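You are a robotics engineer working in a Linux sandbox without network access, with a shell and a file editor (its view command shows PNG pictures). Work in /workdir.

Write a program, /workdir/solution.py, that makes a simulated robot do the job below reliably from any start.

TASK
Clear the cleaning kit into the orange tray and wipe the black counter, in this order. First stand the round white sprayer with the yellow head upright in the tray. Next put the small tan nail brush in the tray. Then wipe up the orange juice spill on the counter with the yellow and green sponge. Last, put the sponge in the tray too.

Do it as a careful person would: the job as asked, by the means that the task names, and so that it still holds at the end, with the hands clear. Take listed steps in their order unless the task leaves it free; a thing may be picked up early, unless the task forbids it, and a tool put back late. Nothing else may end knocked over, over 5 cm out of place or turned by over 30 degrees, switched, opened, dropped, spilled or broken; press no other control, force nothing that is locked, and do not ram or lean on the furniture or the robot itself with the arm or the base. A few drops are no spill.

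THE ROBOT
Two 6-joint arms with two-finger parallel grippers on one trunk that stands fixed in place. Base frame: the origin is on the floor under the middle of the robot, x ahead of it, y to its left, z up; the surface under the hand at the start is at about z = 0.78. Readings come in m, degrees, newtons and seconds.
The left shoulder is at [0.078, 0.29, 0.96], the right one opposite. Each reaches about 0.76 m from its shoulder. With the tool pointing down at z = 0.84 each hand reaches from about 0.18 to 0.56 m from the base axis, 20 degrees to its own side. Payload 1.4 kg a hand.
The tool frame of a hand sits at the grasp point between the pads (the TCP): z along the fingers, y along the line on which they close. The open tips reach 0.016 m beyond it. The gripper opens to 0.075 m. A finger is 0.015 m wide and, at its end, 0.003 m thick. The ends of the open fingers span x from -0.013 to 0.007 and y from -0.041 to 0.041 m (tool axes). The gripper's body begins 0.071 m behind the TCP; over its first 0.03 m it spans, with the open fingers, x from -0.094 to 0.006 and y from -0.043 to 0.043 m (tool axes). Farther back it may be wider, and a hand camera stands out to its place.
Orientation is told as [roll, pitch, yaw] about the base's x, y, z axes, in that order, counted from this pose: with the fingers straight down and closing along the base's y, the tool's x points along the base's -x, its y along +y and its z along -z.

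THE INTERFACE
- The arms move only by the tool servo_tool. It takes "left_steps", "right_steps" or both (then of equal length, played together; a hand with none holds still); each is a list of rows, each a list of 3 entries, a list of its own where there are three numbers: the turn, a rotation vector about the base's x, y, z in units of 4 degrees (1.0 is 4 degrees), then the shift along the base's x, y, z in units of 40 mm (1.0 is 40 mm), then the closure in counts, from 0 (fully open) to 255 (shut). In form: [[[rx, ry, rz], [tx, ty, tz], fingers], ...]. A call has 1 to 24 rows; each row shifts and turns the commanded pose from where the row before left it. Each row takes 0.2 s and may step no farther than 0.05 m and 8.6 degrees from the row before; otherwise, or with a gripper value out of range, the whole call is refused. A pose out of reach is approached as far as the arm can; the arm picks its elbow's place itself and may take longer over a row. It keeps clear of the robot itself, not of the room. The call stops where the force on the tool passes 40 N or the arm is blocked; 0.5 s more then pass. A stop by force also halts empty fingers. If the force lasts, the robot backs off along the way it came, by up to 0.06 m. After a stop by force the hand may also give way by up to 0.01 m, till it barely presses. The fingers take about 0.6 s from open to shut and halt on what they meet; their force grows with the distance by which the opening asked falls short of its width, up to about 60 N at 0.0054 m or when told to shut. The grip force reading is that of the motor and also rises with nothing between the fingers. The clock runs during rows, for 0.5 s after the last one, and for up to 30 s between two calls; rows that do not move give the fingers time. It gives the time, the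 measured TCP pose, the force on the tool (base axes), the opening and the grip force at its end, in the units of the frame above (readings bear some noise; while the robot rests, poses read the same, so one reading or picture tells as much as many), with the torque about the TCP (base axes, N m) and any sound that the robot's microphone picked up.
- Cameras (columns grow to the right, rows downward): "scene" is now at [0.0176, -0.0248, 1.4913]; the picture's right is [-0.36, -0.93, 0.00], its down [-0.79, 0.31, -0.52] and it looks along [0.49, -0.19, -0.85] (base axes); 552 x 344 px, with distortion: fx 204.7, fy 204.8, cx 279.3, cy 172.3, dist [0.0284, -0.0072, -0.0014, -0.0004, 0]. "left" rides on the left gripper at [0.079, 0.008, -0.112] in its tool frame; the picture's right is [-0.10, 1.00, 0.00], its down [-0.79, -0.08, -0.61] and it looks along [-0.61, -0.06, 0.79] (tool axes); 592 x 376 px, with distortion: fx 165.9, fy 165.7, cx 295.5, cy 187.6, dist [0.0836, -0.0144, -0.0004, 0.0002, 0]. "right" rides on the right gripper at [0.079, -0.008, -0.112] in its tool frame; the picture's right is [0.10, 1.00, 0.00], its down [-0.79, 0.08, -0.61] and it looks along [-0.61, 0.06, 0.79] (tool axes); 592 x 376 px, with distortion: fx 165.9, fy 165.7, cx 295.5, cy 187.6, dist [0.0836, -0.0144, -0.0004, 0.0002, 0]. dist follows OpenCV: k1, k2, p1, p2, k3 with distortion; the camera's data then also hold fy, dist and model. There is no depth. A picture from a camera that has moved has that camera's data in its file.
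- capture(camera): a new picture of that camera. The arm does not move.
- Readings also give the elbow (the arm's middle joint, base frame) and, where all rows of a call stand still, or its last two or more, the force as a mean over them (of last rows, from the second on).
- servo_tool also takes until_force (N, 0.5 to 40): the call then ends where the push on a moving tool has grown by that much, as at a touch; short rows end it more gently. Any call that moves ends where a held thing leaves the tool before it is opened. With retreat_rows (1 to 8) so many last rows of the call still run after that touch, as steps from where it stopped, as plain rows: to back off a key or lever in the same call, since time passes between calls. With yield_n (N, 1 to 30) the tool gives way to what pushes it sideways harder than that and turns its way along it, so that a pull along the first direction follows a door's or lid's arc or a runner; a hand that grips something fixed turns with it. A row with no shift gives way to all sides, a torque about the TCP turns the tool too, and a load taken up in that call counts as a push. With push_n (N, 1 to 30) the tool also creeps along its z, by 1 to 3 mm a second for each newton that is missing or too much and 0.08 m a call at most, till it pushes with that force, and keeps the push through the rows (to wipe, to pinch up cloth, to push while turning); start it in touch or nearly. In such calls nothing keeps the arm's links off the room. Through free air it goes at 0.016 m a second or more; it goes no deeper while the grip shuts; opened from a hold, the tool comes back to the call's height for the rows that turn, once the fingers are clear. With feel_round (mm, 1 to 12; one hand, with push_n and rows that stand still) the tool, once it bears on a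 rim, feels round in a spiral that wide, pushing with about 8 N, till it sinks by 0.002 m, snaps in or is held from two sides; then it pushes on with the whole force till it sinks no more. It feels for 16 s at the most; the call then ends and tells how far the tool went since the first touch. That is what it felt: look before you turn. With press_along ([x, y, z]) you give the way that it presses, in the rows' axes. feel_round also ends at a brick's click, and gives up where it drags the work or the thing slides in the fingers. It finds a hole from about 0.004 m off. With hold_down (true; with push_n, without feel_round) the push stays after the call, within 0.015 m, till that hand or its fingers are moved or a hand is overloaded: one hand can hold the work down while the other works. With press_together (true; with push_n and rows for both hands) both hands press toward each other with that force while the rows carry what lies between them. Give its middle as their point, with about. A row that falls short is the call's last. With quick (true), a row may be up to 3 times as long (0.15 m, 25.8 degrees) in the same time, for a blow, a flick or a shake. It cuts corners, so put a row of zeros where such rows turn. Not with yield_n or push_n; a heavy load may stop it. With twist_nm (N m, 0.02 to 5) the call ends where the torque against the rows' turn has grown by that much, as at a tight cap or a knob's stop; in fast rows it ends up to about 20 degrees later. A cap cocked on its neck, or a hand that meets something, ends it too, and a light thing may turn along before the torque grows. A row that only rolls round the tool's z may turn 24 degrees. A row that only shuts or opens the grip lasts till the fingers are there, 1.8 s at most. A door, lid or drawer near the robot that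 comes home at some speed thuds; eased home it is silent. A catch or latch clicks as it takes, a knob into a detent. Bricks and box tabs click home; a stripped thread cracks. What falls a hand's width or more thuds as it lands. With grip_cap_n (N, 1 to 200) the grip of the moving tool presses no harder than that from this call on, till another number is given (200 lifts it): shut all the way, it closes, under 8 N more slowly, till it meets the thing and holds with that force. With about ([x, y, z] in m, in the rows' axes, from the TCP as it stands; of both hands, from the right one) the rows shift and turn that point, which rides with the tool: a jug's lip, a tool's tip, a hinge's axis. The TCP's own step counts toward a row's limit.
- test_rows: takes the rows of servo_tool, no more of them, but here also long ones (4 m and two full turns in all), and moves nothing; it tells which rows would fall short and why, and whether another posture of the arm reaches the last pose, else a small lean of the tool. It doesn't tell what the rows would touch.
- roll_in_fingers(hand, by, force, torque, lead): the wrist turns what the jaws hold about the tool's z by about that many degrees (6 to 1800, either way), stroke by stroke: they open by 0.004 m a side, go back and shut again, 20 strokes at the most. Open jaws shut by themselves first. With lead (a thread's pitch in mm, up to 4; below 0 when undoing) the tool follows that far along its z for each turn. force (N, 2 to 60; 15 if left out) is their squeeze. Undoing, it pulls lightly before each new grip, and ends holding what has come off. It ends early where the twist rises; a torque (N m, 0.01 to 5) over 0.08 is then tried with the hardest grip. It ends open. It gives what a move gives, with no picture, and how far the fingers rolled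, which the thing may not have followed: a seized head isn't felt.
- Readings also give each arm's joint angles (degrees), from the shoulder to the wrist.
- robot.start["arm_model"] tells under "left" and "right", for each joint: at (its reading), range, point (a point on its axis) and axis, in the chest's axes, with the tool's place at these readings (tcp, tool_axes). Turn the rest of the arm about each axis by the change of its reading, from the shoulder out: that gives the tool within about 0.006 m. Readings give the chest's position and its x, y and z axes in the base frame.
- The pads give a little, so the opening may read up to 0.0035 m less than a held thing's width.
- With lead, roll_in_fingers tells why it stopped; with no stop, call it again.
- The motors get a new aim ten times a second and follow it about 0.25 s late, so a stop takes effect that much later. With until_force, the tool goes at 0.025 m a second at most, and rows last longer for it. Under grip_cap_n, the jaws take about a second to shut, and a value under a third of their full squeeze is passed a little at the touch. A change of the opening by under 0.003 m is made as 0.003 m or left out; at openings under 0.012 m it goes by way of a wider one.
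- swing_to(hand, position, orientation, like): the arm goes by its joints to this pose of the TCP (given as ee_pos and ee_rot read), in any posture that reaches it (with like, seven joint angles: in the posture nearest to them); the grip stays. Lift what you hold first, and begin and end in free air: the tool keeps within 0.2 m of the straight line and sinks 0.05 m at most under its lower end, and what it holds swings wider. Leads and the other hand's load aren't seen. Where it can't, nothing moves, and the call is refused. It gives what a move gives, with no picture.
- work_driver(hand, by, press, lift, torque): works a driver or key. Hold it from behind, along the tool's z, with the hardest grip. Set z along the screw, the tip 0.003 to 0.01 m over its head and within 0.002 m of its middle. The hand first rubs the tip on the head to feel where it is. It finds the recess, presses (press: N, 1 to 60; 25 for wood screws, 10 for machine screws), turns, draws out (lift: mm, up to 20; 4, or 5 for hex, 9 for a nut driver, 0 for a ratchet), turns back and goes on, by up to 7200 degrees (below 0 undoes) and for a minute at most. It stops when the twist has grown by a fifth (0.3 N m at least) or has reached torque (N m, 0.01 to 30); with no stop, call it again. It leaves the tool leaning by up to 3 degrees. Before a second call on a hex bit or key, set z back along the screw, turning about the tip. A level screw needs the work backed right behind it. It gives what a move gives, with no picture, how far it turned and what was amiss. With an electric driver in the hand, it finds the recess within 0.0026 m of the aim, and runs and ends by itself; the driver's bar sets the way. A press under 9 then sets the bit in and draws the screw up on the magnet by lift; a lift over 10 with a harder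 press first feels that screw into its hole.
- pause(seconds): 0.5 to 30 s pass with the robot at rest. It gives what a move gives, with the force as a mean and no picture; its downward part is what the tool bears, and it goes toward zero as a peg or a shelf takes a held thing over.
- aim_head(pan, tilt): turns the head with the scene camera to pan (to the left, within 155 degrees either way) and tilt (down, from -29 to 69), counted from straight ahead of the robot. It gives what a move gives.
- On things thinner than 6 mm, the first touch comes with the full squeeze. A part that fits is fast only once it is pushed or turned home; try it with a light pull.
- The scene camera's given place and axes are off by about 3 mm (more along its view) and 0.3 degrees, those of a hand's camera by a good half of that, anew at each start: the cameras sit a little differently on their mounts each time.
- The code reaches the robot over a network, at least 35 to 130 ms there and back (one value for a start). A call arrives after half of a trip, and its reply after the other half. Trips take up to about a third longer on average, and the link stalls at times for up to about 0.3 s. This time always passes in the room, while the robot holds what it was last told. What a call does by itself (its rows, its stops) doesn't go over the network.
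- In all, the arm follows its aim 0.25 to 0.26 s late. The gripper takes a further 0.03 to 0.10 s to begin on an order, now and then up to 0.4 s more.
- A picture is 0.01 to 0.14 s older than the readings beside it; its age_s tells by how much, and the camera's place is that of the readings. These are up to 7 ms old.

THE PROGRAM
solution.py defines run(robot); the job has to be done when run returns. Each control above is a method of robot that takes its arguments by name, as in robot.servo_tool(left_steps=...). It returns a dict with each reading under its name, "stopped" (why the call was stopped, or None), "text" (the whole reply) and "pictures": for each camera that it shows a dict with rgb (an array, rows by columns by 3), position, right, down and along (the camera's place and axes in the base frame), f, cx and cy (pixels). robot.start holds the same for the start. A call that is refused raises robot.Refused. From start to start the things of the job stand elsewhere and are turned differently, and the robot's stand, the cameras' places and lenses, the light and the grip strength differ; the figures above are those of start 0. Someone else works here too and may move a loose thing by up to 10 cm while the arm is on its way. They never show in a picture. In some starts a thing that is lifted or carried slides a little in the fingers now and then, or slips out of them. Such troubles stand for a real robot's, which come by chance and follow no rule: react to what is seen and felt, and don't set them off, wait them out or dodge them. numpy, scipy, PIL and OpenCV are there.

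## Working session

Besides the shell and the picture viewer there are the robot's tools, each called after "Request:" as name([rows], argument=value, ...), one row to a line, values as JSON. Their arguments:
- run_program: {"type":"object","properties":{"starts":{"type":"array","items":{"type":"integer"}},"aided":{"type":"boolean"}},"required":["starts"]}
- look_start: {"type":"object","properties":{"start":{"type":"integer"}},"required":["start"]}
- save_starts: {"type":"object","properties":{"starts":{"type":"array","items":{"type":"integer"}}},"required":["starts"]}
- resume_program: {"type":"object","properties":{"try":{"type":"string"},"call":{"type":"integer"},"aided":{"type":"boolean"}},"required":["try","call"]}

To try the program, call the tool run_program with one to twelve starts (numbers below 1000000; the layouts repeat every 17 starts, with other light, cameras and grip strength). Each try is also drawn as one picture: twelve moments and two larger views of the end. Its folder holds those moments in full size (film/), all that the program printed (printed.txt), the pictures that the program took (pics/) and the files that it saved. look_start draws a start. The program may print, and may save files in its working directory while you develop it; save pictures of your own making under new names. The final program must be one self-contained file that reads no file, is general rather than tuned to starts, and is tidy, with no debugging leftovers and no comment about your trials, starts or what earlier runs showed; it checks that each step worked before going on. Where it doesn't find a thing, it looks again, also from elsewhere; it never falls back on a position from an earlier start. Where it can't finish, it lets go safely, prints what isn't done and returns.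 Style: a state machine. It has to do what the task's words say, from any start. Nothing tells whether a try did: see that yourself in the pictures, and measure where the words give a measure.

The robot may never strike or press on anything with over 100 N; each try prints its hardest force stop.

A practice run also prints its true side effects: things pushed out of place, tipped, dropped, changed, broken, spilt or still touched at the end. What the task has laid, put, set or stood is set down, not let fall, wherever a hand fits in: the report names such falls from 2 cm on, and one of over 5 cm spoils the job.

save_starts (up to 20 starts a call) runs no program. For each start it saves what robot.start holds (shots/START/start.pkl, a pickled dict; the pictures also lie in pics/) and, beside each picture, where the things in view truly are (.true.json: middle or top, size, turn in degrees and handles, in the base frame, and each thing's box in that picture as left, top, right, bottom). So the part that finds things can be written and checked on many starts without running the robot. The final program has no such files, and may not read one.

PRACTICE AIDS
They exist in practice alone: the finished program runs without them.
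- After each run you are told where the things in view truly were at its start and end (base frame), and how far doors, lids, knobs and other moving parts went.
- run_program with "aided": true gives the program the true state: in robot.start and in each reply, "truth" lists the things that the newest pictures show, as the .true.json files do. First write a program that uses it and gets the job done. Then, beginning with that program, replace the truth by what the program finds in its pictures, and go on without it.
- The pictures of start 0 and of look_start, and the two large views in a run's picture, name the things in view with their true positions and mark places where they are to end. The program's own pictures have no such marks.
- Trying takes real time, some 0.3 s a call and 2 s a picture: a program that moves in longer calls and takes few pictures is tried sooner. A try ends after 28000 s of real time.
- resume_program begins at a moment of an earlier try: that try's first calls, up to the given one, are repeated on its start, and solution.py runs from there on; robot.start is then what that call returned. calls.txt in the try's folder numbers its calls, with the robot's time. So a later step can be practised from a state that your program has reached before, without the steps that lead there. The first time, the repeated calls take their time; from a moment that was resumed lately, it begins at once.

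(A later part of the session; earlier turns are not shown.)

```bash
cd /workdir && cat src/60_job.py
```

```text
# ---------------------------------------------------------------- the job

def unhindered(stopped):
    if stopped:
        raise Setback(stopped)


class Job:
    """The state machine: each state is a method that returns the next one.

    Each thing in turn:    survey -> choose -> calibrate (once an arm) -> reach -> grasp -> stow -> survey
    With the sponge:       grasp -> wipe <-> inspect -> stow
    A thing is not seen:   survey -> search -> choose or survey
    It lies badly:         reach -> nudge -> survey, or grasp -> set_aside -> survey
    It slides when lifted: grasp -> put_back -> survey
    After a setback:       recover -> set_aside or survey
    At the end:            finish, or give_up

    A step counts as done only when the next survey sees its result.
    """

    HEAD_POSES = ((0, 55), (25, 55), (-25, 55), (0, 42), (0, 66))   # pan and tilt
    PATIENCE = 16   # tries at one step
    MOST_WIPES, MOST_SEARCHES, MOST_NUDGES = 7, 3, 3

    def __init__(self, robot):
        self.robot = robot
        self.troubles = Setback, robot.Refused, ValueError, cv2.error   # the last two from a fit that fails
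        self.arms = Arm(robot, "right"), Arm(robot, "left")
        self.head = None
        self.things, self.spill, self.clutter = {}, None, None
        self.arm = self.kind = self.shape = self.grip = self.aim = self.fallen = None
        self.tries, self.wipes, self.searches, self.nudges = Counter(), 0, 0, 0
        self.vain_grips = []   # the tool poses tried since the fingers last got hold

    def run(self):
        state, setbacks = self.survey, 0
        while state is not None:
            try:
                state = state()
            except self.troubles as setback:
                print(f"Setback in {state.__name__}: {setback}")
                setbacks += 1
                state = self.recover if setbacks < 2 * self.PATIENCE else self.give_up

    # What is known.

    def stowed(self, shape):
        return shape in self.things and in_tray(self.things[shape], self.things[Tray])

    def put_away(self, kind):
        """A thing that has slipped from the fingers into the tray still has to be set down there."""
        return self.stowed(kind) and kind is not self.fallen

    def as_it_lies(self, kind):
        return next((shape for shape in self.things if issubclass(shape, kind)), None)

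    def wiped(self):
        return self.spill is not None and len(self.spill.juice) == 0

    def steps_left(self):
        """The steps that are not done, in their order, each with the thing that it takes."""
        steps = (("stand the sprayer in the tray", Sprayer, self.put_away(Sprayer)),
                 ("put the nail brush in the tray", Brush, self.put_away(Brush)),
                 ("wipe up the juice", Sponge, self.wiped()),
                 ("put the sponge in the tray", Sponge, self.put_away(Sponge)))
        return [(words, shape) for words, shape, done in steps if not done]

    def sees_enough(self):
        """Whether all is done, or all that the next step takes has been found."""
        return all(self.as_it_lies(kind) and (kind is not Sponge or self.spill)
                   for _, kind in self.steps_left()[:1])

    def note(self, shape, pose):
        self.things[shape] = standing(pose, COUNTER + Tray.floor * in_tray(pose, self.things[Tray]))

    # Looking.

    def scene(self, head=HEAD_POSES[0]):
        if head != self.head:
            self.robot.aim_head(pan=head[0], tilt=head[1])
            self.head = head
        return View(self.robot.capture(camera="scene")["pictures"]["scene"])

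    def take_stock(self, view):
        """Add what a view shows to the things that are known."""
        tray = self.things[Tray] if Tray in self.things else find_tray(view)
        if tray is None:
            return
        self.things[Tray] = standing(tray)
        for kind in (Sprayer, Brush, Sponge):
            found = None if self.as_it_lies(kind) else find_either_way(view, kind, tray)
            if found and view.looks_down_on(found[1]):
                self.note(*found)

    def take_stock_of_spill(self, view):
        if self.wipes == 0:
            spill = Spill.find(view, self.things)
            if spill is not None:
                self.spill, self.clutter = spill, Clutter(view, self.things, spill)
        elif self.stowed(Sponge):
            self.spill.look_again(view, self.things, self.clutter)

    def look_closely(self, expected):
        """The wanted thing's pose as the hand's camera sees it, height included."""
        view, last = self.arm.look(), self.things[self.shape]
        found = find_either_way(view, self.kind, self.things[Tray], last)
        unclear = found is None or (found[0].tumbled and found[0] is not self.shape)
        if unclear and not view.looks_down_on(last) and shows(view, self.shape, expected):
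            return expected   # seen from low down, its outline runs into its mirror image in the counter
        if found is None:
            raise Setback(f"the {self.kind.name} is not where it was")
        del self.things[self.shape]
        self.shape, pose = found
        pose = aligned(pose, last) if self.shape.symmetric else pose
        self.note(self.shape, pose)
        return standing(pose, pose[2, 3])

    def check_load(self):
        """See that the hand still holds its load, and how; returns the hand's view."""
        arm = self.arm
        if not arm.holds():
            raise Setback(f"the {arm.load.name} is not in the hand")
        view = arm.look()
        held = find_held(view, arm.load, arm.pose, arm.held) if arm.load is Sprayer else None
        if held is not None:
            arm.held = held
        return view

    def tray_has_moved(self):
        """Look at the tray past the arm; if it has been moved, what is in it has moved along."""
        last = self.things[Tray]
        tray = find_tray(self.scene(), last)
        if tray is None or not differ(last, aligned(tray, last), 0.012, 4):
            return False
        for shape in [Tray] + [shape for shape in (Sprayer, Brush, Sponge) if self.stowed(shape)]:
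            self.things[shape] = aligned(tray, last) @ inverse(last) @ self.things[shape]
        return True

    # Moving.

    def obstacles(self):
        return self.things if self.clutter is None else {**self.things, self.clutter: np.eye(4)}

    def travel(self, arm, goal, lowest=0.0):
        unhindered(arm.follow(plan_route(arm, goal, without(self.obstacles(), arm.load), lowest)))

    def park(self, arm):
        goal = shift([0.25, -0.46 * arm.sign, 1.03]) @ tool_turn(-40.0 * arm.sign, 12.0)
        if np.linalg.norm(place_of(goal - arm.pose)) > 0.05:
            self.travel(arm, goal, 0.0 if Sprayer in self.things else HIGH)

    def set_down(self, spot):
        """From above a spot, lower the load onto it, let go and draw the hand back."""
        arm, shape = self.arm, self.arm.load
        for height in (0.025, 0.012):
            if place_of(arm.pose @ arm.held - spot)[2] > height:
                unhindered(arm.move(raised(spot @ inverse(arm.held), height), 0.008))
                self.check_load()
        # From here on, a stop by force means that the load has touched down.
        tool = spot @ inverse(arm.held)
        height = np.clip(place_of(arm.pose - tool)[2], 0.006, 0.012)
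        stopped = arm.settle(raised(tool, height)) or arm.move(raised(tool, -0.005), 0.004)
        if not arm.holds():
            raise Setback(stopped or f"the {shape.name} is not in the hand")
        rest, arm.load, self.things[shape] = arm.pose, None, spot
        if shape is Sponge:
            self.shed_sponge(rest)
        else:
            arm.set_fingers(shape.release_opening)
        unhindered(arm.move(rest @ shape.approach))

    def shed_sponge(self, rest):
        """Open the fingers and see that the sponge stays behind, as it may cling to one of them."""
        arm, spot = self.arm, self.things[Sponge]
        for _ in range(3):
            arm.set_fingers(Sponge.size[1])
            arm.set_fingers(Sponge.release_opening, 2)
            unhindered(arm.move(rest @ shift(0.8 * place_of(Sponge.approach))))
            if sponge_lies_flat(arm.look(), spot):
                return
            unhindered(arm.move(rest))
            arm.set_fingers(0.8 * Sponge.size[1])
        raise Setback("the sponge clings to the fingers")

    # The states.

    def survey(self):
        """With the hands out of the way, see from the head how things stand."""
        for arm in self.arms:
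            self.park(arm)
        self.things = {}
        for head in self.HEAD_POSES:
            view = self.scene(head)
            self.take_stock(view)
            self.take_stock_of_spill(view)
            if self.sees_enough():
                return self.choose
        return self.search

    def search(self):
        """Look with the hands' cameras for what the head does not see."""
        for arm in self.arms if Tray in self.things else ():
            places = place_of(self.things[Tray]), place_of(arm.base) + 0.45 * X
            for tool in [tool for place in places for tool in plan_views(arm, place, self.things)]:
                if not self.sees_enough():
                    self.travel(arm, raised(tool, 0.03), HIGH)
                    self.take_stock(arm.look())
            self.park(arm)
        if self.sees_enough():
            return self.choose
        self.searches += 1
        return self.survey if self.searches < self.MOST_SEARCHES else self.give_up

    def choose(self):
        """Choose the next step and the arm for it."""
        if not self.steps_left():
            return self.finish
        step, self.kind = self.steps_left()[0]
        self.shape = self.as_it_lies(self.kind)
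        self.tries[step] += 1
        able = [arm for arm in self.arms if plan_grips(arm, self.shape, self.things)]
        out_of_tries = self.tries[step] > self.PATIENCE
        if self.fallen is self.kind and self.stowed(self.kind) and (out_of_tries or not able):
            self.fallen = None
            return self.survey
        if out_of_tries:
            return self.give_up
        place = place_of(self.things[self.shape])
        self.arm = min(able or self.arms, key=lambda arm: np.linalg.norm(place - place_of(arm.base)))
        return self.reach if self.arm.calibrated else self.calibrate

    def calibrate(self):
        """Find the arm's errors by looking at the tray from several sides."""
        arm, sightings = self.arm, []
        for tool in plan_views(arm, place_of(self.things[Tray]), self.things):
            self.travel(arm, tool)
            view = arm.look()
            sightings.extend((view, arm.read_pose, view.outline(patch))
                             for patch in blobs(view.mask("orange"), 500)[:1])
        if self.tray_has_moved():
            raise Setback("the tray has been moved")
        if not sightings or not arm.calibrate(sightings, self.things[Tray]):
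            raise Setback(f"the {arm.side} hand's camera does not see the tray as it should")
        return self.reach

    def reach(self):
        """Bring the open hand to where it has the thing in close view."""
        arm = self.arm
        for _ in range(4):
            shape = self.shape
            arm.set_fingers(shape.approach_opening, 1)
            grips, expected = plan_grips(arm, shape, self.things), self.things[shape]
            unsure = not grips or (self.nudges < self.MOST_NUDGES and is_unsure(arm, expected, grips[0]))
            loose = shape is not Sprayer and not self.stowed(shape)
            if unsure and loose and plan_nudge(arm, shape, expected, self.obstacles()):
                return self.nudge
            if not grips:
                raise Setback(f"the {shape.name} is out of reach")
            self.grip = next((grip for grip in grips if all(
                differ(expected @ grip, vain, 0.02, 8) for vain in self.vain_grips)), grips[0])
            self.vain_grips.append(expected @ self.grip)
            self.travel(arm, raised(expected @ self.grip @ shape.approach, shape.headroom))
            self.aim = self.look_closely(expected)
            if self.shape is shape and not differ(expected, self.aim, 0.025, 15):
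                return self.grasp
        raise Setback(f"the {shape.name} does not stay in its place")

    def nudge(self):
        """Push a block with the fingertips to where it is easier to take."""
        arm, expected = self.arm, self.things[self.shape]
        views = plan_views(arm, place_of(expected), self.things, (0.9, 0.93, 0.96, 0.99))
        if not views:
            raise Setback(f"the {self.shape.name} cannot be seen from close by")
        self.travel(arm, views[self.nudges % len(views)])
        self.nudges += 1
        pose = self.look_closely(expected)
        if not differ(expected, pose, 0.02, 15):   # the two cameras disagree alike on the tray beside it
            self.things[Tray] = standing(shift(place_of(pose - expected)) @ self.things[Tray])
        stroke = plan_nudge(arm, self.shape, pose, self.obstacles())
        if stroke is None:
            raise Setback(f"the fingers cannot get behind the {self.shape.name}")
        start, end = stroke
        arm.set_fingers(0.0)
        self.travel(arm, start @ Block.approach)
        unhindered(arm.settle(start @ Block.approach) or arm.move(start, 0.008) or arm.move(end, 0.006))
        clear = between(end, start, 0.015)[0]
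        unhindered(arm.move(clear) or arm.move(clear @ Block.approach))
        del self.things[self.shape]
        return self.survey

    def grasp(self):
        """Close in on the thing, looking on the way, take it and lift it."""
        arm, shape = self.arm, self.shape
        for share in (1.0, 0.55) if shape.headroom else (0.55,):
            unhindered(arm.settle(self.aim @ self.grip @ shift(share * place_of(shape.approach))))
            last, self.aim = self.aim, self.look_closely(self.aim)
            if self.shape is not shape or differ(last, self.aim, 0.015, 20):
                raise Setback(f"the {shape.name} has been moved")
        tool = self.aim @ self.grip
        unhindered(arm.creep(tool @ shift(0.45 * place_of(shape.approach)), tool))
        arm.set_fingers(shape.grip_opening, 6)
        if not arm.holds():
            raise Setback(f"the fingers have missed the {shape.name}")
        self.vain_grips = []
        tool = inverse(self.aim) @ arm.pose
        centred = about(Z, -wrap(yaw_of(tool), 180)) @ shift(-Y * tool[1, 3]) @ tool
        arm.load, arm.held = shape, inverse(centred)
        unhindered(arm.follow(plan_lift(arm, self.things[Tray])))
        self.check_load()
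        if differ(centred, inverse(arm.held), 0.008, 10):
            return self.put_back
        if shape.tumbled or (shape is Sponge and is_awkward(self.grip)):
            return self.set_aside
        return self.wipe if shape is Sponge and not self.wiped() else self.stow

    def put_back(self):
        """Lower a load that has slid in the fingers to where it stood, to take it anew."""
        print(f"The {self.shape.name} has slid in the fingers and is put back.")
        self.set_down(self.things[self.shape])
        return self.survey

    def set_aside(self):
        """Set the load down on the counter, to turn it over or to take it with a better grip."""
        arm = self.arm
        spot = plan_counter_spot(arm, self.aim, self.things, self.clutter, self.spill)
        self.travel(arm, raised(spot @ inverse(arm.held), 0.03))
        self.set_down(spot)
        return self.survey

    def wipe(self):
        """Rub the sponge to and fro over the juice, harder each time that some is left."""
        arm, depth = self.arm, 0.008 + 0.003 * min(self.wipes, 3)
        self.wipes += 1
        strokes = plan_strokes(arm, self.spill.juice, self.things, self.clutter)
        if not strokes:
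            raise Setback("the sponge cannot get at the juice")
        for ends in strokes:
            tools = ends @ inverse(arm.held)
            near, far = tools[np.argsort(np.linalg.norm(place_of(tools - arm.pose), axis=-1))]
            start = between(near, far, 0.02)[0]
            self.travel(arm, raised(start, 0.025))
            path = [arm.pose]
            for station in (start, far, near, between(near, far, 0.06)[0]):
                path.extend(between(path[-1], raised(station, -depth), 0.015))
            path.extend(between(path[-1], raised(path[-1], 0.03 + depth), 0.01))
            unhindered(arm.follow(path[1:]))
            self.check_load()
        return self.inspect

    def inspect(self):
        """Hold the sponge aside and see whether any juice is left."""
        arm, eye = self.arm, place_of(self.scene().pose)
        self.travel(arm, plan_lookout(arm, eye, self.spill, self.things, self.clutter))
        things = {**self.things, Sponge: arm.pose @ arm.held}
        self.spill.look_again(self.scene(), things, self.clutter, for_drops=self.wipes < 3)
        return self.stow if self.wiped() or self.wipes >= self.MOST_WIPES else self.wipe

    def stow(self):
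        """Carry the load to a free spot in the tray and set it down there."""
        arm, shape = self.arm, self.arm.load
        inside = None if self.stowed(shape) else plan_way_in(arm, self.obstacles())
        if inside is not None:
            unhindered(arm.move(inside))
        for _ in range(4):
            held, spot = arm.held, plan_spot(arm, shape, arm.held, self.things)
            if spot is None:
                raise Setback(f"held like this, the {shape.name} finds no room in the tray")
            self.travel(arm, raised(spot @ inverse(held), OVER_RIM))
            self.check_load()
            if not self.tray_has_moved() and not differ(inverse(held), inverse(arm.held), 0.008, 6):
                self.fallen = None
                self.set_down(spot)
                return self.survey
        raise Setback(f"the {shape.name} does not stay as it is held")

    def recover(self):
        """Get the hand free and empty."""
        arm = self.arm
        if arm is None:
            return self.survey
        if arm.load and arm.holds():
            return self.set_aside
        if arm.load:
            self.things.pop(arm.load, None)
            self.fallen, arm.load = self.kind, None
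        if arm.pose[2, 3] < 1.0:
            arm.set_fingers(self.kind.release_opening)
            arm.move(arm.pose_for(arm.nearest(arm.pose @ self.kind.approach)))
        return self.survey

    def give_up(self):
        """Lower what is still held till it rests, let go, and tell what is not done."""
        for arm in self.arms:
            try:
                if arm.load and arm.holds():
                    underside = apply(arm.pose @ arm.held, arm.load.skin())[:, 2].min()
                    arm.move(raised(arm.pose, COUNTER - underside), until_force=8)
                    arm.set_fingers(arm.load.release_opening)
                    arm.move(arm.pose @ arm.load.approach)
                arm.load = None
                self.park(arm)
            except self.troubles as setback:
                print(f"The {arm.side} hand stays where it is: {setback}")
        print("Not done:", "; ".join(words for words, _ in self.steps_left()))

    def finish(self):
        print("Done: the counter is wiped and the kit is in the tray.")


def run(robot):
    Job(robot).run()
```

```bash
cd /workdir && cat src/50_plans.py
```

```text
# ---------------------------------------------------------------- plans
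# "things" maps each shape that stands on the counter or in the tray to its pose.

OVER_RIM = 0.08     # a lift that takes a thing clear over the tray's rim
HIGH = 1.04         # a height at which the hand passes over the sprayer
STROKE = 0.035      # the length of a push with the fingertips
QUARTER_TURN = 72   # a roll from which a block settles onto its next face


def clearance(points, things):
    """For each set of points, its least distance from the things and from the robot's stand."""
    gaps = [shape.distance(apply(inverse(pose), points)) for shape, pose in things.items()]
    return np.min([box_distance(points, *STAND), *gaps], 0).min(-1)


def without(things, *shapes):
    return {shape: pose for shape, pose in things.items() if shape not in shapes}


def joints_above(arm, tool, height, toward):
    """The tool raised to a height and, as far as its reach demands, turned like another pose."""
    rotvec = np.outer(np.linspace(0, 1, 6), difference(tool, toward)[0])
    poses = displaced(tool, rotvec, Z * max(0.0, height - tool[2, 3]))
    return arm.nearest(poses[np.argmax(np.minimum(arm.margin(poses), 2.0))], 1.0)


def leg(arm, first, last):
    """Tool poses on the way from one set of joints to another, raised where that way sags."""
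    length = np.linalg.norm(place_of(arm.pose_for(last) - arm.pose_for(first)))
    count = int(np.ceil(max(np.abs(last - first).max() / 6.5, length / 0.028) - 0.1))
    tools = arm.pose_for(np.linspace(first, last, count + 1))
    heights = tools[:, 2, 3]
    tools[:, 2, 3] = np.maximum(heights, np.linspace(heights[0], heights[-1], count + 1))
    return arm.pose_for(arm.nearest(tools, 0.0))[1:]


def plan_route(arm, goal, things, lowest=0.0):
    """The lowest way to a tool pose that keeps the hand and its load well clear of everything."""
    start, best, best_room = arm.pose, None, -np.inf
    for height in [lowest] + [h for h in np.arange(0.86, 1.13, 0.02) if h > lowest]:
        stations = [arm.joints_for(start), joints_above(arm, start, height, goal),
                    joints_above(arm, goal, height, start), arm.nearest(goal, 1.0)]
        legs = [leg(arm, first, last) for first, last in zip(stations, stations[1:])]
        path = np.concatenate(legs + [[arm.pose_for(stations[-1])]])
        tools = np.concatenate([[start], path])
        points = arm.skin(tools, arm.opening)
        if arm.load:
            points = np.concatenate([points, apply(tools @ arm.held, arm.load.skin())], -2)
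        gaps = np.minimum(clearance(points, things), points[..., 2].min(-1) - COUNTER)
        from_ends = [np.linalg.norm(points[..., :2] - points[k, :, :2], axis=-1).max(-1) for k in (0, -1)]
        wanted = np.minimum(gaps[0] + 0.25 * from_ends[0], gaps[-1] + 0.25 * from_ends[1]) - 0.004
        room = (gaps - np.minimum(wanted, 0.028)).min()
        if room >= 0:
            return path
        if room > best_room and gaps[1:].min() > min(0.01, gaps[0]):
            best, best_room = path, room
    if best is None:
        raise Setback(f"the {arm.side} hand finds no free way")
    return best


def plan_lift(arm, tray):
    """The way on which the hand just lifts its load, first drawing it out from under the tray's rim."""
    points = apply(inverse(tray) @ arm.pose @ arm.held, arm.load.skin())
    nearest = min(points[points[:, 2] < Tray.rim, :2], key=Tray.beside)
    outward = tray[:3, :2] @ unit(nearest - np.clip(nearest, -Tray.half_floor, Tray.half_floor))
    clear = shift(outward * max(Tray.brim + 0.012 - Tray.beside(nearest), 0) + 0.007 * Z) @ arm.pose
    return [*between(arm.pose, clear, 0.008), *between(clear, raised(clear, 0.018), 0.008)]


def plan_way_in(arm, obstacles):
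    """The end of a level move that takes the load from the counter's edge in to beside the tray.

    None if it is that far in already, or if the way is not free.
    """
    depth = obstacles[Tray][0, 3] - (arm.pose @ arm.held)[0, 3]
    ahead, aside = grid(np.arange(0.02, max(depth, 0.03), 0.01), np.arange(-0.06, 0.061, 0.01))
    tools = upright(*np.multiply.outer([ahead, aside], np.linspace(0, 1, 7)), 0, 0) @ arm.pose
    points = np.concatenate([arm.skin(tools, arm.opening), apply(tools @ arm.held, arm.load.skin())], -2)
    gaps = clearance(points, without(obstacles, arm.load))
    free = ((arm.margin(tools[:, 1:]).min(1) > 3) & (gaps[:, -1] > 0.015)
            & (gaps.min(1) > np.clip(gaps[:, 0], 0.006, 0.015) - 0.001))
    if depth < 0.03 or not free.any():
        return None
    return tools[free][np.argmax((ahead - 0.3 * abs(aside))[free]), -1]


def grips_of(shape):
    """The tool poses that take a thing, in its frame, and how awkward each is."""
    if shape is Sprayer:
        heading, skew, lean = grid((0, 180), range(-30, 31, 5), range(15, 50, 5))
        return (shift([0, 0, 0.17]) @ tool_turn(heading + skew, lean),
                abs(lean - 30) + 1.5 * abs(skew) + heading / 6)
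    heading, lean, roll, back = grid((0, 180), range(-20, 55, 5), range(-15, 16, 3), (0, 0.01, 0.02, -0.025))
    tools = tool_turn(0.0, lean, roll)
    lowest = apply(tools, Gripper.fingers(shape.size[1]))[..., 2].min(-1)
    height = shape.fingertips_at - lowest - 0.0003 * abs(roll)
    ahead = -back - 0.008 * np.sin(np.radians(lean))
    return (upright(0, 0, 0, heading) @ upright(ahead, 0, height, 0) @ tools,
            abs(lean - shape.best_lean) + 4 * abs(roll) + 1200 * abs(back))


def is_awkward(grip):
    """Whether a block is taken too much aslant or by its end to be wiped with or set into the tray."""
    lean, roll = np.degrees(np.arcsin(np.abs(grip[:2, 2])))
    return lean > 31 or roll > 7 or abs(grip[0, 3]) > 0.018


def is_unsure(arm, pose, grip):
    """Whether a grip on a block at that pose is likely to miss it or to tip it."""
    return arm.strain(pose @ grip) > 10 or abs(grip[1, 2]) > np.sin(np.radians(7))


def plan_grips(arm, shape, things):
    """The grips with which the arm can take a thing where it lies, best first."""
    grips, cost = grips_of(shape)
    tools = things[shape] @ grips
    margin = np.min([arm.margin(pose) for pose in (
        tools, tools @ shape.approach, raised(tools, 0.02))], 0)
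    cost = cost + np.maximum(10 - margin, 0) + 1.5 * arm.strain(tools)
    grips, tools, cost = grips[margin > 2], tools[margin > 2], cost[margin > 2]
    clear = np.all([arm.clears_body(pose) for pose in (
        tools, tools @ shape.approach, raised(tools @ shape.approach, 0.025))], 0)
    points = arm.skin(tools, shape.approach_opening)
    room = np.minimum(clearance(points, without(things, shape)),
                      apply(tools, Gripper.body(0))[..., 2].min(-1) - COUNTER - 0.01)
    cost = cost + 3000 * np.maximum(0.012 - room, 0)
    return [grips[k] for k in np.argsort(cost) if clear[k] and room[k] > 0.003]


def pushes_of(shape):
    """The places at which fingertips can push a block, in its frame, each with x along the push."""
    length, width, _ = shape.size / 2
    places = upright(*np.transpose([(-0.028, -width, 0.011, 90), (0.028, -width, 0.011, 90),
                                    (-length, 0, 0.011, 0)]))
    turns, slants = grid((0, 180), (-36, -18, 0, 18, 36))
    return np.concatenate([about(Z, turns) @ place @ about(Z, slants) for place in places])


def pushed(pose, pushes):
    """Where each push takes a block, which turns the more the farther from its middle it is pushed."""
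    step, poses = (pose @ pushes)[:, :3, 0] * (STROKE + 0.01) / 4, pose
    for _ in range(4):
        lever = place_of(poses @ pushes - poses) * [1, 1, 0]
        spin = np.cross(lever, step) / ((lever ** 2).sum(-1, keepdims=True) + 0.025 ** 2)
        poses = displaced(poses @ pushes, np.degrees(spin), step) @ inverse(pushes)
    return poses


def hardship(arm, shape, pose, tray):
    """How hard a block is to take: close along the tray, or far off and crosswise to the arm."""
    halves = apply(inverse(tray) @ pose, corners((-0.02, 0.02), (0,), (0,)))
    finger_room = Tray.beside(halves).max(-1) - Tray.brim - shape.size[1] / 2
    offset = place_of(pose - arm.base)[..., :2]
    far, crosswise = np.linalg.norm(offset, axis=-1), np.abs((unit(offset) * pose[..., :2, 1]).sum(-1))
    return (2 * np.maximum(0.04 - finger_room, 0) + np.maximum(far + 0.2 * crosswise - 0.64, 0)
            + np.maximum(far - 0.52, 0))


def useful_pushes(arm, shape, pose, obstacles):
    """The pushes that make a block easier to take and drive it into nothing, each with its gain."""
    tray, pushes = obstacles[Tray], pushes_of(shape)
    results, contacts = pushed(pose, pushes), inverse(tray) @ pose @ pushes
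    gain = hardship(arm, shape, pose, tray) - hardship(arm, shape, results, tray)
    points, others = apply(results, shape.skin()), without(obstacles, shape, Tray)
    free = clearance(points, others) > min(clearance(apply(pose, shape.skin()), others), 0) - 0.003
    off_tray = ((Tray.beside(apply(inverse(tray), points)).min(-1) > Tray.brim / 2)
                | (Tray.beside(place_of(contacts @ shift(0.01 * X))) > Tray.beside(place_of(contacts))))
    off_edge = place_of(results)[:, 0] > min(pose[0, 3] - 0.005, tray[0, 3] - 0.05)
    useful = (gain > 0.015) & free & off_tray & off_edge
    return zip(pose @ pushes[useful], gain[useful])


def plan_nudge(arm, shape, pose, obstacles):
    """Two tool poses between which the shut fingers push a block to where it is easier to take.

    None if no push helps, or if the fingers cannot get behind it.
    """
    aside, lean, roll, run_up = grid(range(-45, 46, 15), range(0, 55, 10), (-24, -12, 0, 12, 24),
                                     (0.007, 0.012, 0.02, 0.03, 0.045))
    effort = lean / 2 + abs(roll) + abs(aside) / 2 + 300 * run_up
    best, best_cost = None, np.inf
    for push, gain in useful_pushes(arm, shape, pose, obstacles):
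        contact, way = place_of(push), push[:3, 0]
        touch = shift(contact) @ tool_turn(arm.bearing(contact) + aside, lean, roll) @ shift(-0.016 * Z)
        starts, ends = shift(-np.outer(run_up, way)) @ touch, shift(STROKE * way) @ touch
        room = clearance(arm.skin(starts, 0.0), obstacles)
        usable = room > 0.002
        for tool in (starts, ends, starts @ shape.approach):
            usable[usable] = (arm.margin(tool[usable]) > 3) & arm.clears_body(tool[usable])
        for share in np.linspace(0.2, 1, 5):
            points = arm.skin((starts + share * (ends - starts))[usable], 0.0)
            room[usable] = np.minimum(room[usable], clearance(points, without(obstacles, shape)))
        cost = effort + arm.strain(starts) + 6000 * np.maximum(0.01 - room, 0) - 1500 * gain
        k = np.argmin(np.where(usable & (room > 0.002), cost, np.inf))
        if usable[k] and room[k] > 0.002 and cost[k] < best_cost:
            best, best_cost = (starts[k], ends[k]), cost[k]
    return best


def plan_spots(arm, shape, held, things):
    """Poses in the tray for a thing held like that, and how much room each leaves round it."""
    x, y, yaw = grid(np.arange(-0.09, 0.091, 0.005), np.arange(-0.06, 0.061, 0.005), range(0, 360, 15))
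    spots, others = things[Tray] @ upright(x, y, Tray.floor, yaw), without(things, shape)
    tools = spots @ inverse(held)
    spots = spots[np.minimum(arm.margin(tools), arm.margin(raised(tools, OVER_RIM))) > 3]
    for points in (shape.skin()[::10], shape.skin()):
        room = clearance(apply(spots, points), others)
        spots, room = spots[room > -shape.give], room[room > -shape.give]
    tools = spots @ inverse(held)
    hand = np.min([clearance(arm.skin(raised(tools, height), shape.width), others)
                   for height in (0, OVER_RIM / 2)], 0)
    # The fingers open slowly and may brush against what stands beside them.
    opened = clearance(apply(tools, Gripper.fingers(shape.release_opening)), others) + 0.005
    hand = np.minimum(hand, opened)
    return spots[hand > 0.001], np.minimum(room, hand)[hand > 0.001]


def plan_spot(arm, shape, held, things):
    """Where in the tray to set a held thing down; None if there is no room for it."""
    spots, room = plan_spots(arm, shape, held, things)
    if len(spots) == 0:
        return None
    tools = spots @ inverse(held)
    score = -0.00002 * np.abs(arm.joints_for(tools)[:, 5]) - 0.0002 * arm.strain(tools)
    if shape is Sprayer:
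        from_left_arm = np.linalg.norm(place_of(spots)[:, :2] - [0.06, 0.3], axis=1)
        score = 5 * score + np.minimum(room, 0.010) + 0.2 * from_left_arm
    elif shape is Brush and Sponge in things and not in_tray(things[Sponge], things[Tray]):
        left = room_for_sponge(arm, spots, things)
        score += np.minimum(room + 0.003, left) + 0.1 * (room + left)
    else:
        score += room
    return spots[np.argmax(score)]


def room_for_sponge(arm, brush_spots, things):
    """For each spot of the brush, the most room that the sponge would still find."""
    grip = shift([0, 0, 0.025]) @ tool_turn(0.0, 20.0)
    spots, room = plan_spots(arm, Sponge, inverse(grip), without(things, Brush))
    points = np.vstack([Sponge.skin()[1::2], apply(grip, Gripper.fingers(Sponge.size[1])[:36:3])])
    best, to_brush = np.full(len(brush_spots), -0.02), inverse(brush_spots)
    for k in np.argsort(-room)[:400:2]:
        gaps = Brush.distance(apply(to_brush @ spots[k], points)).min(-1)
        best = np.maximum(best, np.minimum(gaps, room[k]))
    return best


def plan_views(arm, middle, things, heights=(0.99, 1.02, 1.05)):
    """Tool poses from which the hand's camera looks down on a place from different sides."""
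    views = []
    for aside in (45, 0, -45):
        heading = arm.bearing(middle) + aside * arm.sign
        height, lean = grid(heights, (10, 15, 20, 25, 30, 35, 40))
        back = np.multiply.outer((height - 0.84) * np.tan(np.radians(lean)) + 0.01, X)
        tools = upright(*middle[:2], height, heading) @ shift(-back) @ tool_turn(0.0, lean)
        usable = (arm.margin(tools) > 6) & (clearance(arm.skin(tools, Gripper.widest), things) > 0.04)
        views.extend(tools[usable & arm.clears_body(tools)][:1])
    return views


def plan_counter_spot(arm, near, things, clutter, spill):
    """The nearest free place on the counter to set the load down and take it again with a good grip.

    A block that has tumbled is set on its edge, so that it comes to lie a quarter turn further.
    """
    shape = arm.load
    posture = shape.rolled(QUARTER_TURN) if shape.tumbled else np.eye(4)
    hold = posture @ inverse(arm.held)
    x, y, yaw = grid(np.arange(-0.2, 0.21, 0.02), np.arange(-0.24, 0.25, 0.02), range(0, 360, 15))
    spots = upright(near[0, 3] + x, near[1, 3] + y, COUNTER, yaw_of(near) + yaw)
    grips, cost = grips_of(shape)
    easy = grips[np.argmin(cost)]
    reached = place_of(spots)[:, 0] > min(near[0, 3], things[Tray][0, 3]) - 0.001
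    for tool in (hold, hold @ shape.approach, easy, easy @ shape.approach):
        reached[reached] = arm.margin(spots[reached] @ tool) > 4
        reached[reached] = arm.clears_body(spots[reached] @ tool)
    cost = np.hypot(x, y) + 0.0003 * abs(wrap(yaw)) + 0.01 * arm.strain(spots @ easy)
    spots, cost = spots[reached], cost[reached]
    points = np.concatenate([apply(spots, shape.skin())] + [
        arm.skin(spots @ grip, shape.approach_opening) for grip in (hold, easy)], -2)
    room = clearance(points, without(things, shape))
    spots, cost, points, room = (array[room > 0.008] for array in (spots, cost, points, room))
    if len(spots) == 0:
        raise Setback(f"there is no place to set the {shape.name} down")
    if spill is not None:
        room = np.minimum(room, clutter.distance(points).min(-1))
        room = np.minimum(room, shape.distance(apply(inverse(spots), spill.outset[::5])).min(-1))
    return spots[np.argmin(cost + 10 * np.maximum(0.02 - room, 0))] @ posture


def plan_strokes(arm, juice, things, clutter):
    """Strokes of the held sponge, across its length, that cover the juice; each as its two ends."""
    half_lane, overrun = 0.03, 0.035
    yaw, aside = grid(range(0, 360, 15), np.arange(-0.06, 0.061, 0.01))
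    lanes = upright(*juice.mean(0), yaw) @ upright(aside, 0, 0, 0)
    stations = np.arange(-0.12, 0.121, 0.01)
    poses = lanes[:, None] @ upright(0, stations, 0, 0)
    tools = poses @ inverse(arm.held)
    free = np.minimum(arm.margin(tools), arm.margin(raised(tools, 0.03))) > 4
    sponge = np.vstack([Sponge.skin(), Sponge.skin() + 0.02 * Z])
    points = np.concatenate([apply(poses[free], sponge), arm.skin(tools[free], arm.opening)[:, ::3]], -2)
    crowded = np.zeros(free.shape, bool)
    crowded[free] = clutter.distance(points).min(-1) < 0.008
    free[free] = clearance(points, without(things, Sponge)) > 0.008
    local = apply(inverse(lanes), juice)
    left, strokes, last_yaw = np.ones(len(juice), bool), [], yaw_of(arm.pose @ arm.held)
    while left.any() and len(strokes) < 4:
        options = []
        for k, usable in itertools.product(range(len(lanes)), (free & ~crowded, free)):
            across, along = np.abs(local[k, :, 0]), local[k, :, 1]
            inside = left & (across < half_lane)
            if not inside.any():
                continue
            wanted = (stations > along[inside].min() - overrun) & (stations < along[inside].max() + overrun)
            run = max(np.split(np.arange(len(stations)), np.flatnonzero(np.diff(usable[k] & wanted)) + 1),
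                      key=lambda part: (usable[k] & wanted)[part].sum())
            if len(run) < 5 or not (usable[k] & wanted)[run].all():
                continue
            wiped = inside & (along > stations[run[0]]) & (along < stations[run[-1]])
            score = (wiped.sum() / left.sum() + 0.3 * len(run) / wanted.sum() - 0.15 * crowded[k, run].sum()
                     - 0.001 * abs(wrap(yaw[k] - last_yaw)) - 2 * across[inside].mean())
            options.append((score, k, run, wiped))
        if not options:
            break
        _, k, run, wiped = max(options, key=lambda option: option[0])
        if not wiped.any():
            break
        strokes.append(poses[k, run[[0, -1]]])
        left, last_yaw = left & ~wiped, yaw[k]
    return strokes


def plan_lookout(arm, eye, spill, things, clutter):
    """A tool pose, low over the counter, at which the arm does not hide the spill from the head."""
    middle, now = spill.outset.mean(0), arm.pose @ arm.held
    x, y, yaw = grid(np.arange(-0.04, 0.21, 0.02), np.arange(-0.2, 0.21, 0.02), range(-60, 61, 30))
    poses = upright(middle[0] + x, middle[1] + y, COUNTER + 0.05, yaw_of(now) + yaw)
    poses = poses[arm.margin(poses @ inverse(arm.held)) > 4]
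    tools = poses @ inverse(arm.held)
    points = np.concatenate([apply(poses, Sponge.skin()), arm.skin(tools, arm.opening)[:, ::3]], -2)
    room = np.minimum(clearance(points, without(things, Sponge)), clutter.distance(points).min(-1) + 0.005)
    gaps = []
    for solid, radius in ((points, 0.0), (arm.spine(tools), 0.05)):
        scale = (eye[2] - COUNTER) / (eye[2] - solid[..., 2:])
        shadow = eye + (solid - eye) * scale
        gaps.append((np.linalg.norm(shadow - middle, axis=-1) - radius * scale[..., 0]).min(-1))
    in_sight = np.min(gaps, 0) - np.linalg.norm(spill.outset - middle, axis=-1).max()
    score = (np.minimum(in_sight, 0.03) + 10 * np.minimum(room - 0.02, 0)
             - 0.05 * np.linalg.norm(place_of(poses - now), axis=-1))
    return tools[np.argmax(score)]
```

```bash
cd /workdir && cat dev/t93.py; cat dev/lg.py; cat runs/048_119005/trace.txt | head -80
```

```text
from lg import *
import core,os
def job_at(log,s):
    class R: start=log[0][2]; Refused=Exception
    J=Job(R); J.things={getattr(core,k):v for k,v in s['things'].items()}; J.aim=s['aim']; J.grip=s['grip']; J.shape=s['shape'] and getattr(core,s['shape'])
    for a in J.arms:
        vars(a).update(s['arms'][a.side]); a.load=a.load and getattr(core,a.load)
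        if a.side==s['side']: J.arm=a
    if s['spill']:
        J.spill=Spill.__new__(Spill); vars(J.spill).update(s['spill']); J.clutter=Clutter.__new__(Clutter); vars(J.clutter).update(s['clutter'])
    return J
if __name__=='__main__':
  for run in sys.argv[1:]:
    log=load(run)
    for i,e in enumerate(log):
        for n,s in e[1].get('states',[]):
            if n!='set_aside' or 'On' not in s['shape']: continue
            J=job_at(log,s); arm=J.arm
            spot=plan_counter_spot(arm,J.aim,J.things,J.clutter,J.spill); goal=raised(spot@inverse(arm.held),.03)
            obs=without(J.obstacles(),arm.load); path=plan_route(arm,goal,obs)
            under=apply(path@arm.held,arm.load.skin())[...,2].min(-1)-COUNTER
            print(run,i,s['shape'],place_of(J.aim)[:2].round(3),round(yaw_of(J.aim)),'->',place_of(spot)[:2].round(3),round(yaw_of(spot)),'rows',len(path),'top %.3f'%under.max(),'j',arm.joints_for(arm.pose).round(),arm.joints_for(goal).round())
            direct=arm.pose_for(np.linspace(arm.joints_for(arm.pose),arm.joints_for(goal),9))
            pts=np.concatenate([arm.skin(direct,arm.opening),apply(direct@arm.held,arm.load.skin())],-2)
            print('    counter',(pts[...,2].min(-1)-COUNTER).round(3))
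            for k,p in obs.items(): 
                g=k.distance(apply(inverse(p),pts)).min(-1)
                if g.min()<.03: print('   ',getattr(k,'name','clutter'),g.round(3))
import sys,glob,time; sys.path.insert(0,'/workdir/dev')
from core import *
import pickle
np.set_printoptions(precision=4,suppress=True,linewidth=190)
def load(n):
    if isinstance(n,str) and "_" in n: return pickle.load(open(f"/workdir/runs/{n.replace(chr(95),chr(95)+chr(115)+chr(116)+chr(97)+chr(114)+chr(116))}/log.pkl","rb"))
    d=glob.glob('/workdir/runs/%03d_*'%int(n))[0]; return pickle.load(open(d+'/log.pkl','rb'))
def view(log,i):
    name,kw,r=log[i]; c=kw['camera']; pic=r['pictures'][c]
    if c=='scene': return View(pic)
    V=View(pic,inverse(kw['cam'])@kw['hand'],kw['opening']); V.pose=kw['cam']; V.hand=kw['hand']; return V
def pic(log,i,scale=1.,gamma=.7,crop=None):
    name,kw,r=log[i]; im=r['pictures'][kw['camera']]['rgb'][:,:,::-1]
    im=(255*np.clip(im/210.,0,1)**gamma).astype(np.uint8)
    im=cv2.resize(im,None,fx=scale,fy=scale,interpolation=cv2.INTER_CUBIC)
    return im
def draw(im,V,shape,pose,scale=1.,col=(0,255,0)):
    if pose is None: return im
    for solids in shape.parts.values():
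        for s in solids:
            h=cv2.convexHull(((V.project(apply(pose,s))+.5)*scale-.5).astype(np.float32))
            cv2.polylines(im,[np.round(h*8).astype(np.int32)],True,col,1,cv2.LINE_AA,3)
    return im
def sheet(ims,cols=2,labels=None,name='a'):
    H=max(i.shape[0] for i in ims); W=max(i.shape[1] for i in ims); out=np.zeros((H*-(-len(ims)//cols),W*cols,3),np.uint8)
    for k,im in enumerate(ims):
        y,x=k//cols*H,k%cols*W; out[y:y+im.shape[0],x:x+im.shape[1]]=im
        if labels is not None: cv2.putText(out,str(labels[k]),(x+4,y+16),0,.55,(0,255,255),2)
    cv2.imwrite(f'/workdir/viz/{name}.png',out)
def top(log,i,c=(.42,.22),half=.14,px=.0008,gain=150.,gamma=.7,V=None):
    V=V or view(log,i); name,kw,r=log[i]; im=r['pictures'][kw['camera']]['rgb'][:,:,::-1]
    a=np.arange(half,-half,-px); Yy,Xx=np.meshgrid(a+c[1],a+c[0]); P=np.stack([Xx,Yy,Xx*0+COUNTER],-1)
    u=V.project(P.reshape(-1,3)).reshape(*Xx.shape,2).astype(np.float32)
    o=cv2.remap(im,u[...,0],u[...,1],cv2.INTER_CUBIC); o=(255*np.clip(o/gain,0,1)**gamma).astype(np.uint8)
    for x in np.arange(-1,1,.05):
        for y in np.arange(-1,1,.05):
            cv2.circle(o,(int(round((c[1]+half-y)/px)),int(round((c[0]+half-x)/px))),1,(0,255,0) if round(x*20)%2 or round(y*20)%2 else (0,0,255),-1)
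    return o
if __name__=='__main__':
    log=load(sys.argv[1]); ids=[int(a) for a in sys.argv[2:]]
    sheet([pic(log,i) for i in ids],2 if len(ids)<7 else 3,ids)
def scatter(x,y,c,step,size=440):
    im=np.full((size,size,3),255,np.uint8); x=np.asarray(x); y=np.asarray(y)
    lo=np.array([x.min(),y.min()])-step/2; s=(size-40)/(max(np.ptp(x),np.ptp(y))+step)
    px=lambda a,b:(int(35+(a-lo[0])*s),int(size-20-(b-lo[1])*s))
    for v in np.arange(-2,2,step):
        if lo[0]<v<lo[0]+size/s: cv2.line(im,px(v,lo[1]),px(v,lo[1]+size/s),(220,)*3); cv2.putText(im,'%.2f'%v,(px(v,0)[0]-12,size-5),0,.33,(0,0,0))
        if lo[1]<v<lo[1]+size/s: cv2.line(im,px(lo[0],v),px(lo[0]+size/s,v),(220,)*3); cv2.putText(im,'%.2f'%v,(1,px(0,v)[1]+3),0,.33,(0,0,0))
    col=cv2.applyColorMap((255*(c-c.min())/(np.ptp(c)+1e-9)).astype(np.uint8)[:,None],cv2.COLORMAP_JET)[:,0]
    for a,b,k in zip(x,y,col): cv2.circle(im,px(a,b),2,k.tolist(),-1)
    cv2.putText(im,'c %.2f..%.2f'%(c.min(),c.max()),(300,14),0,.4,(0,0,0))
    return imcat: runs/048_119005/trace.txt: No such file or directory
```

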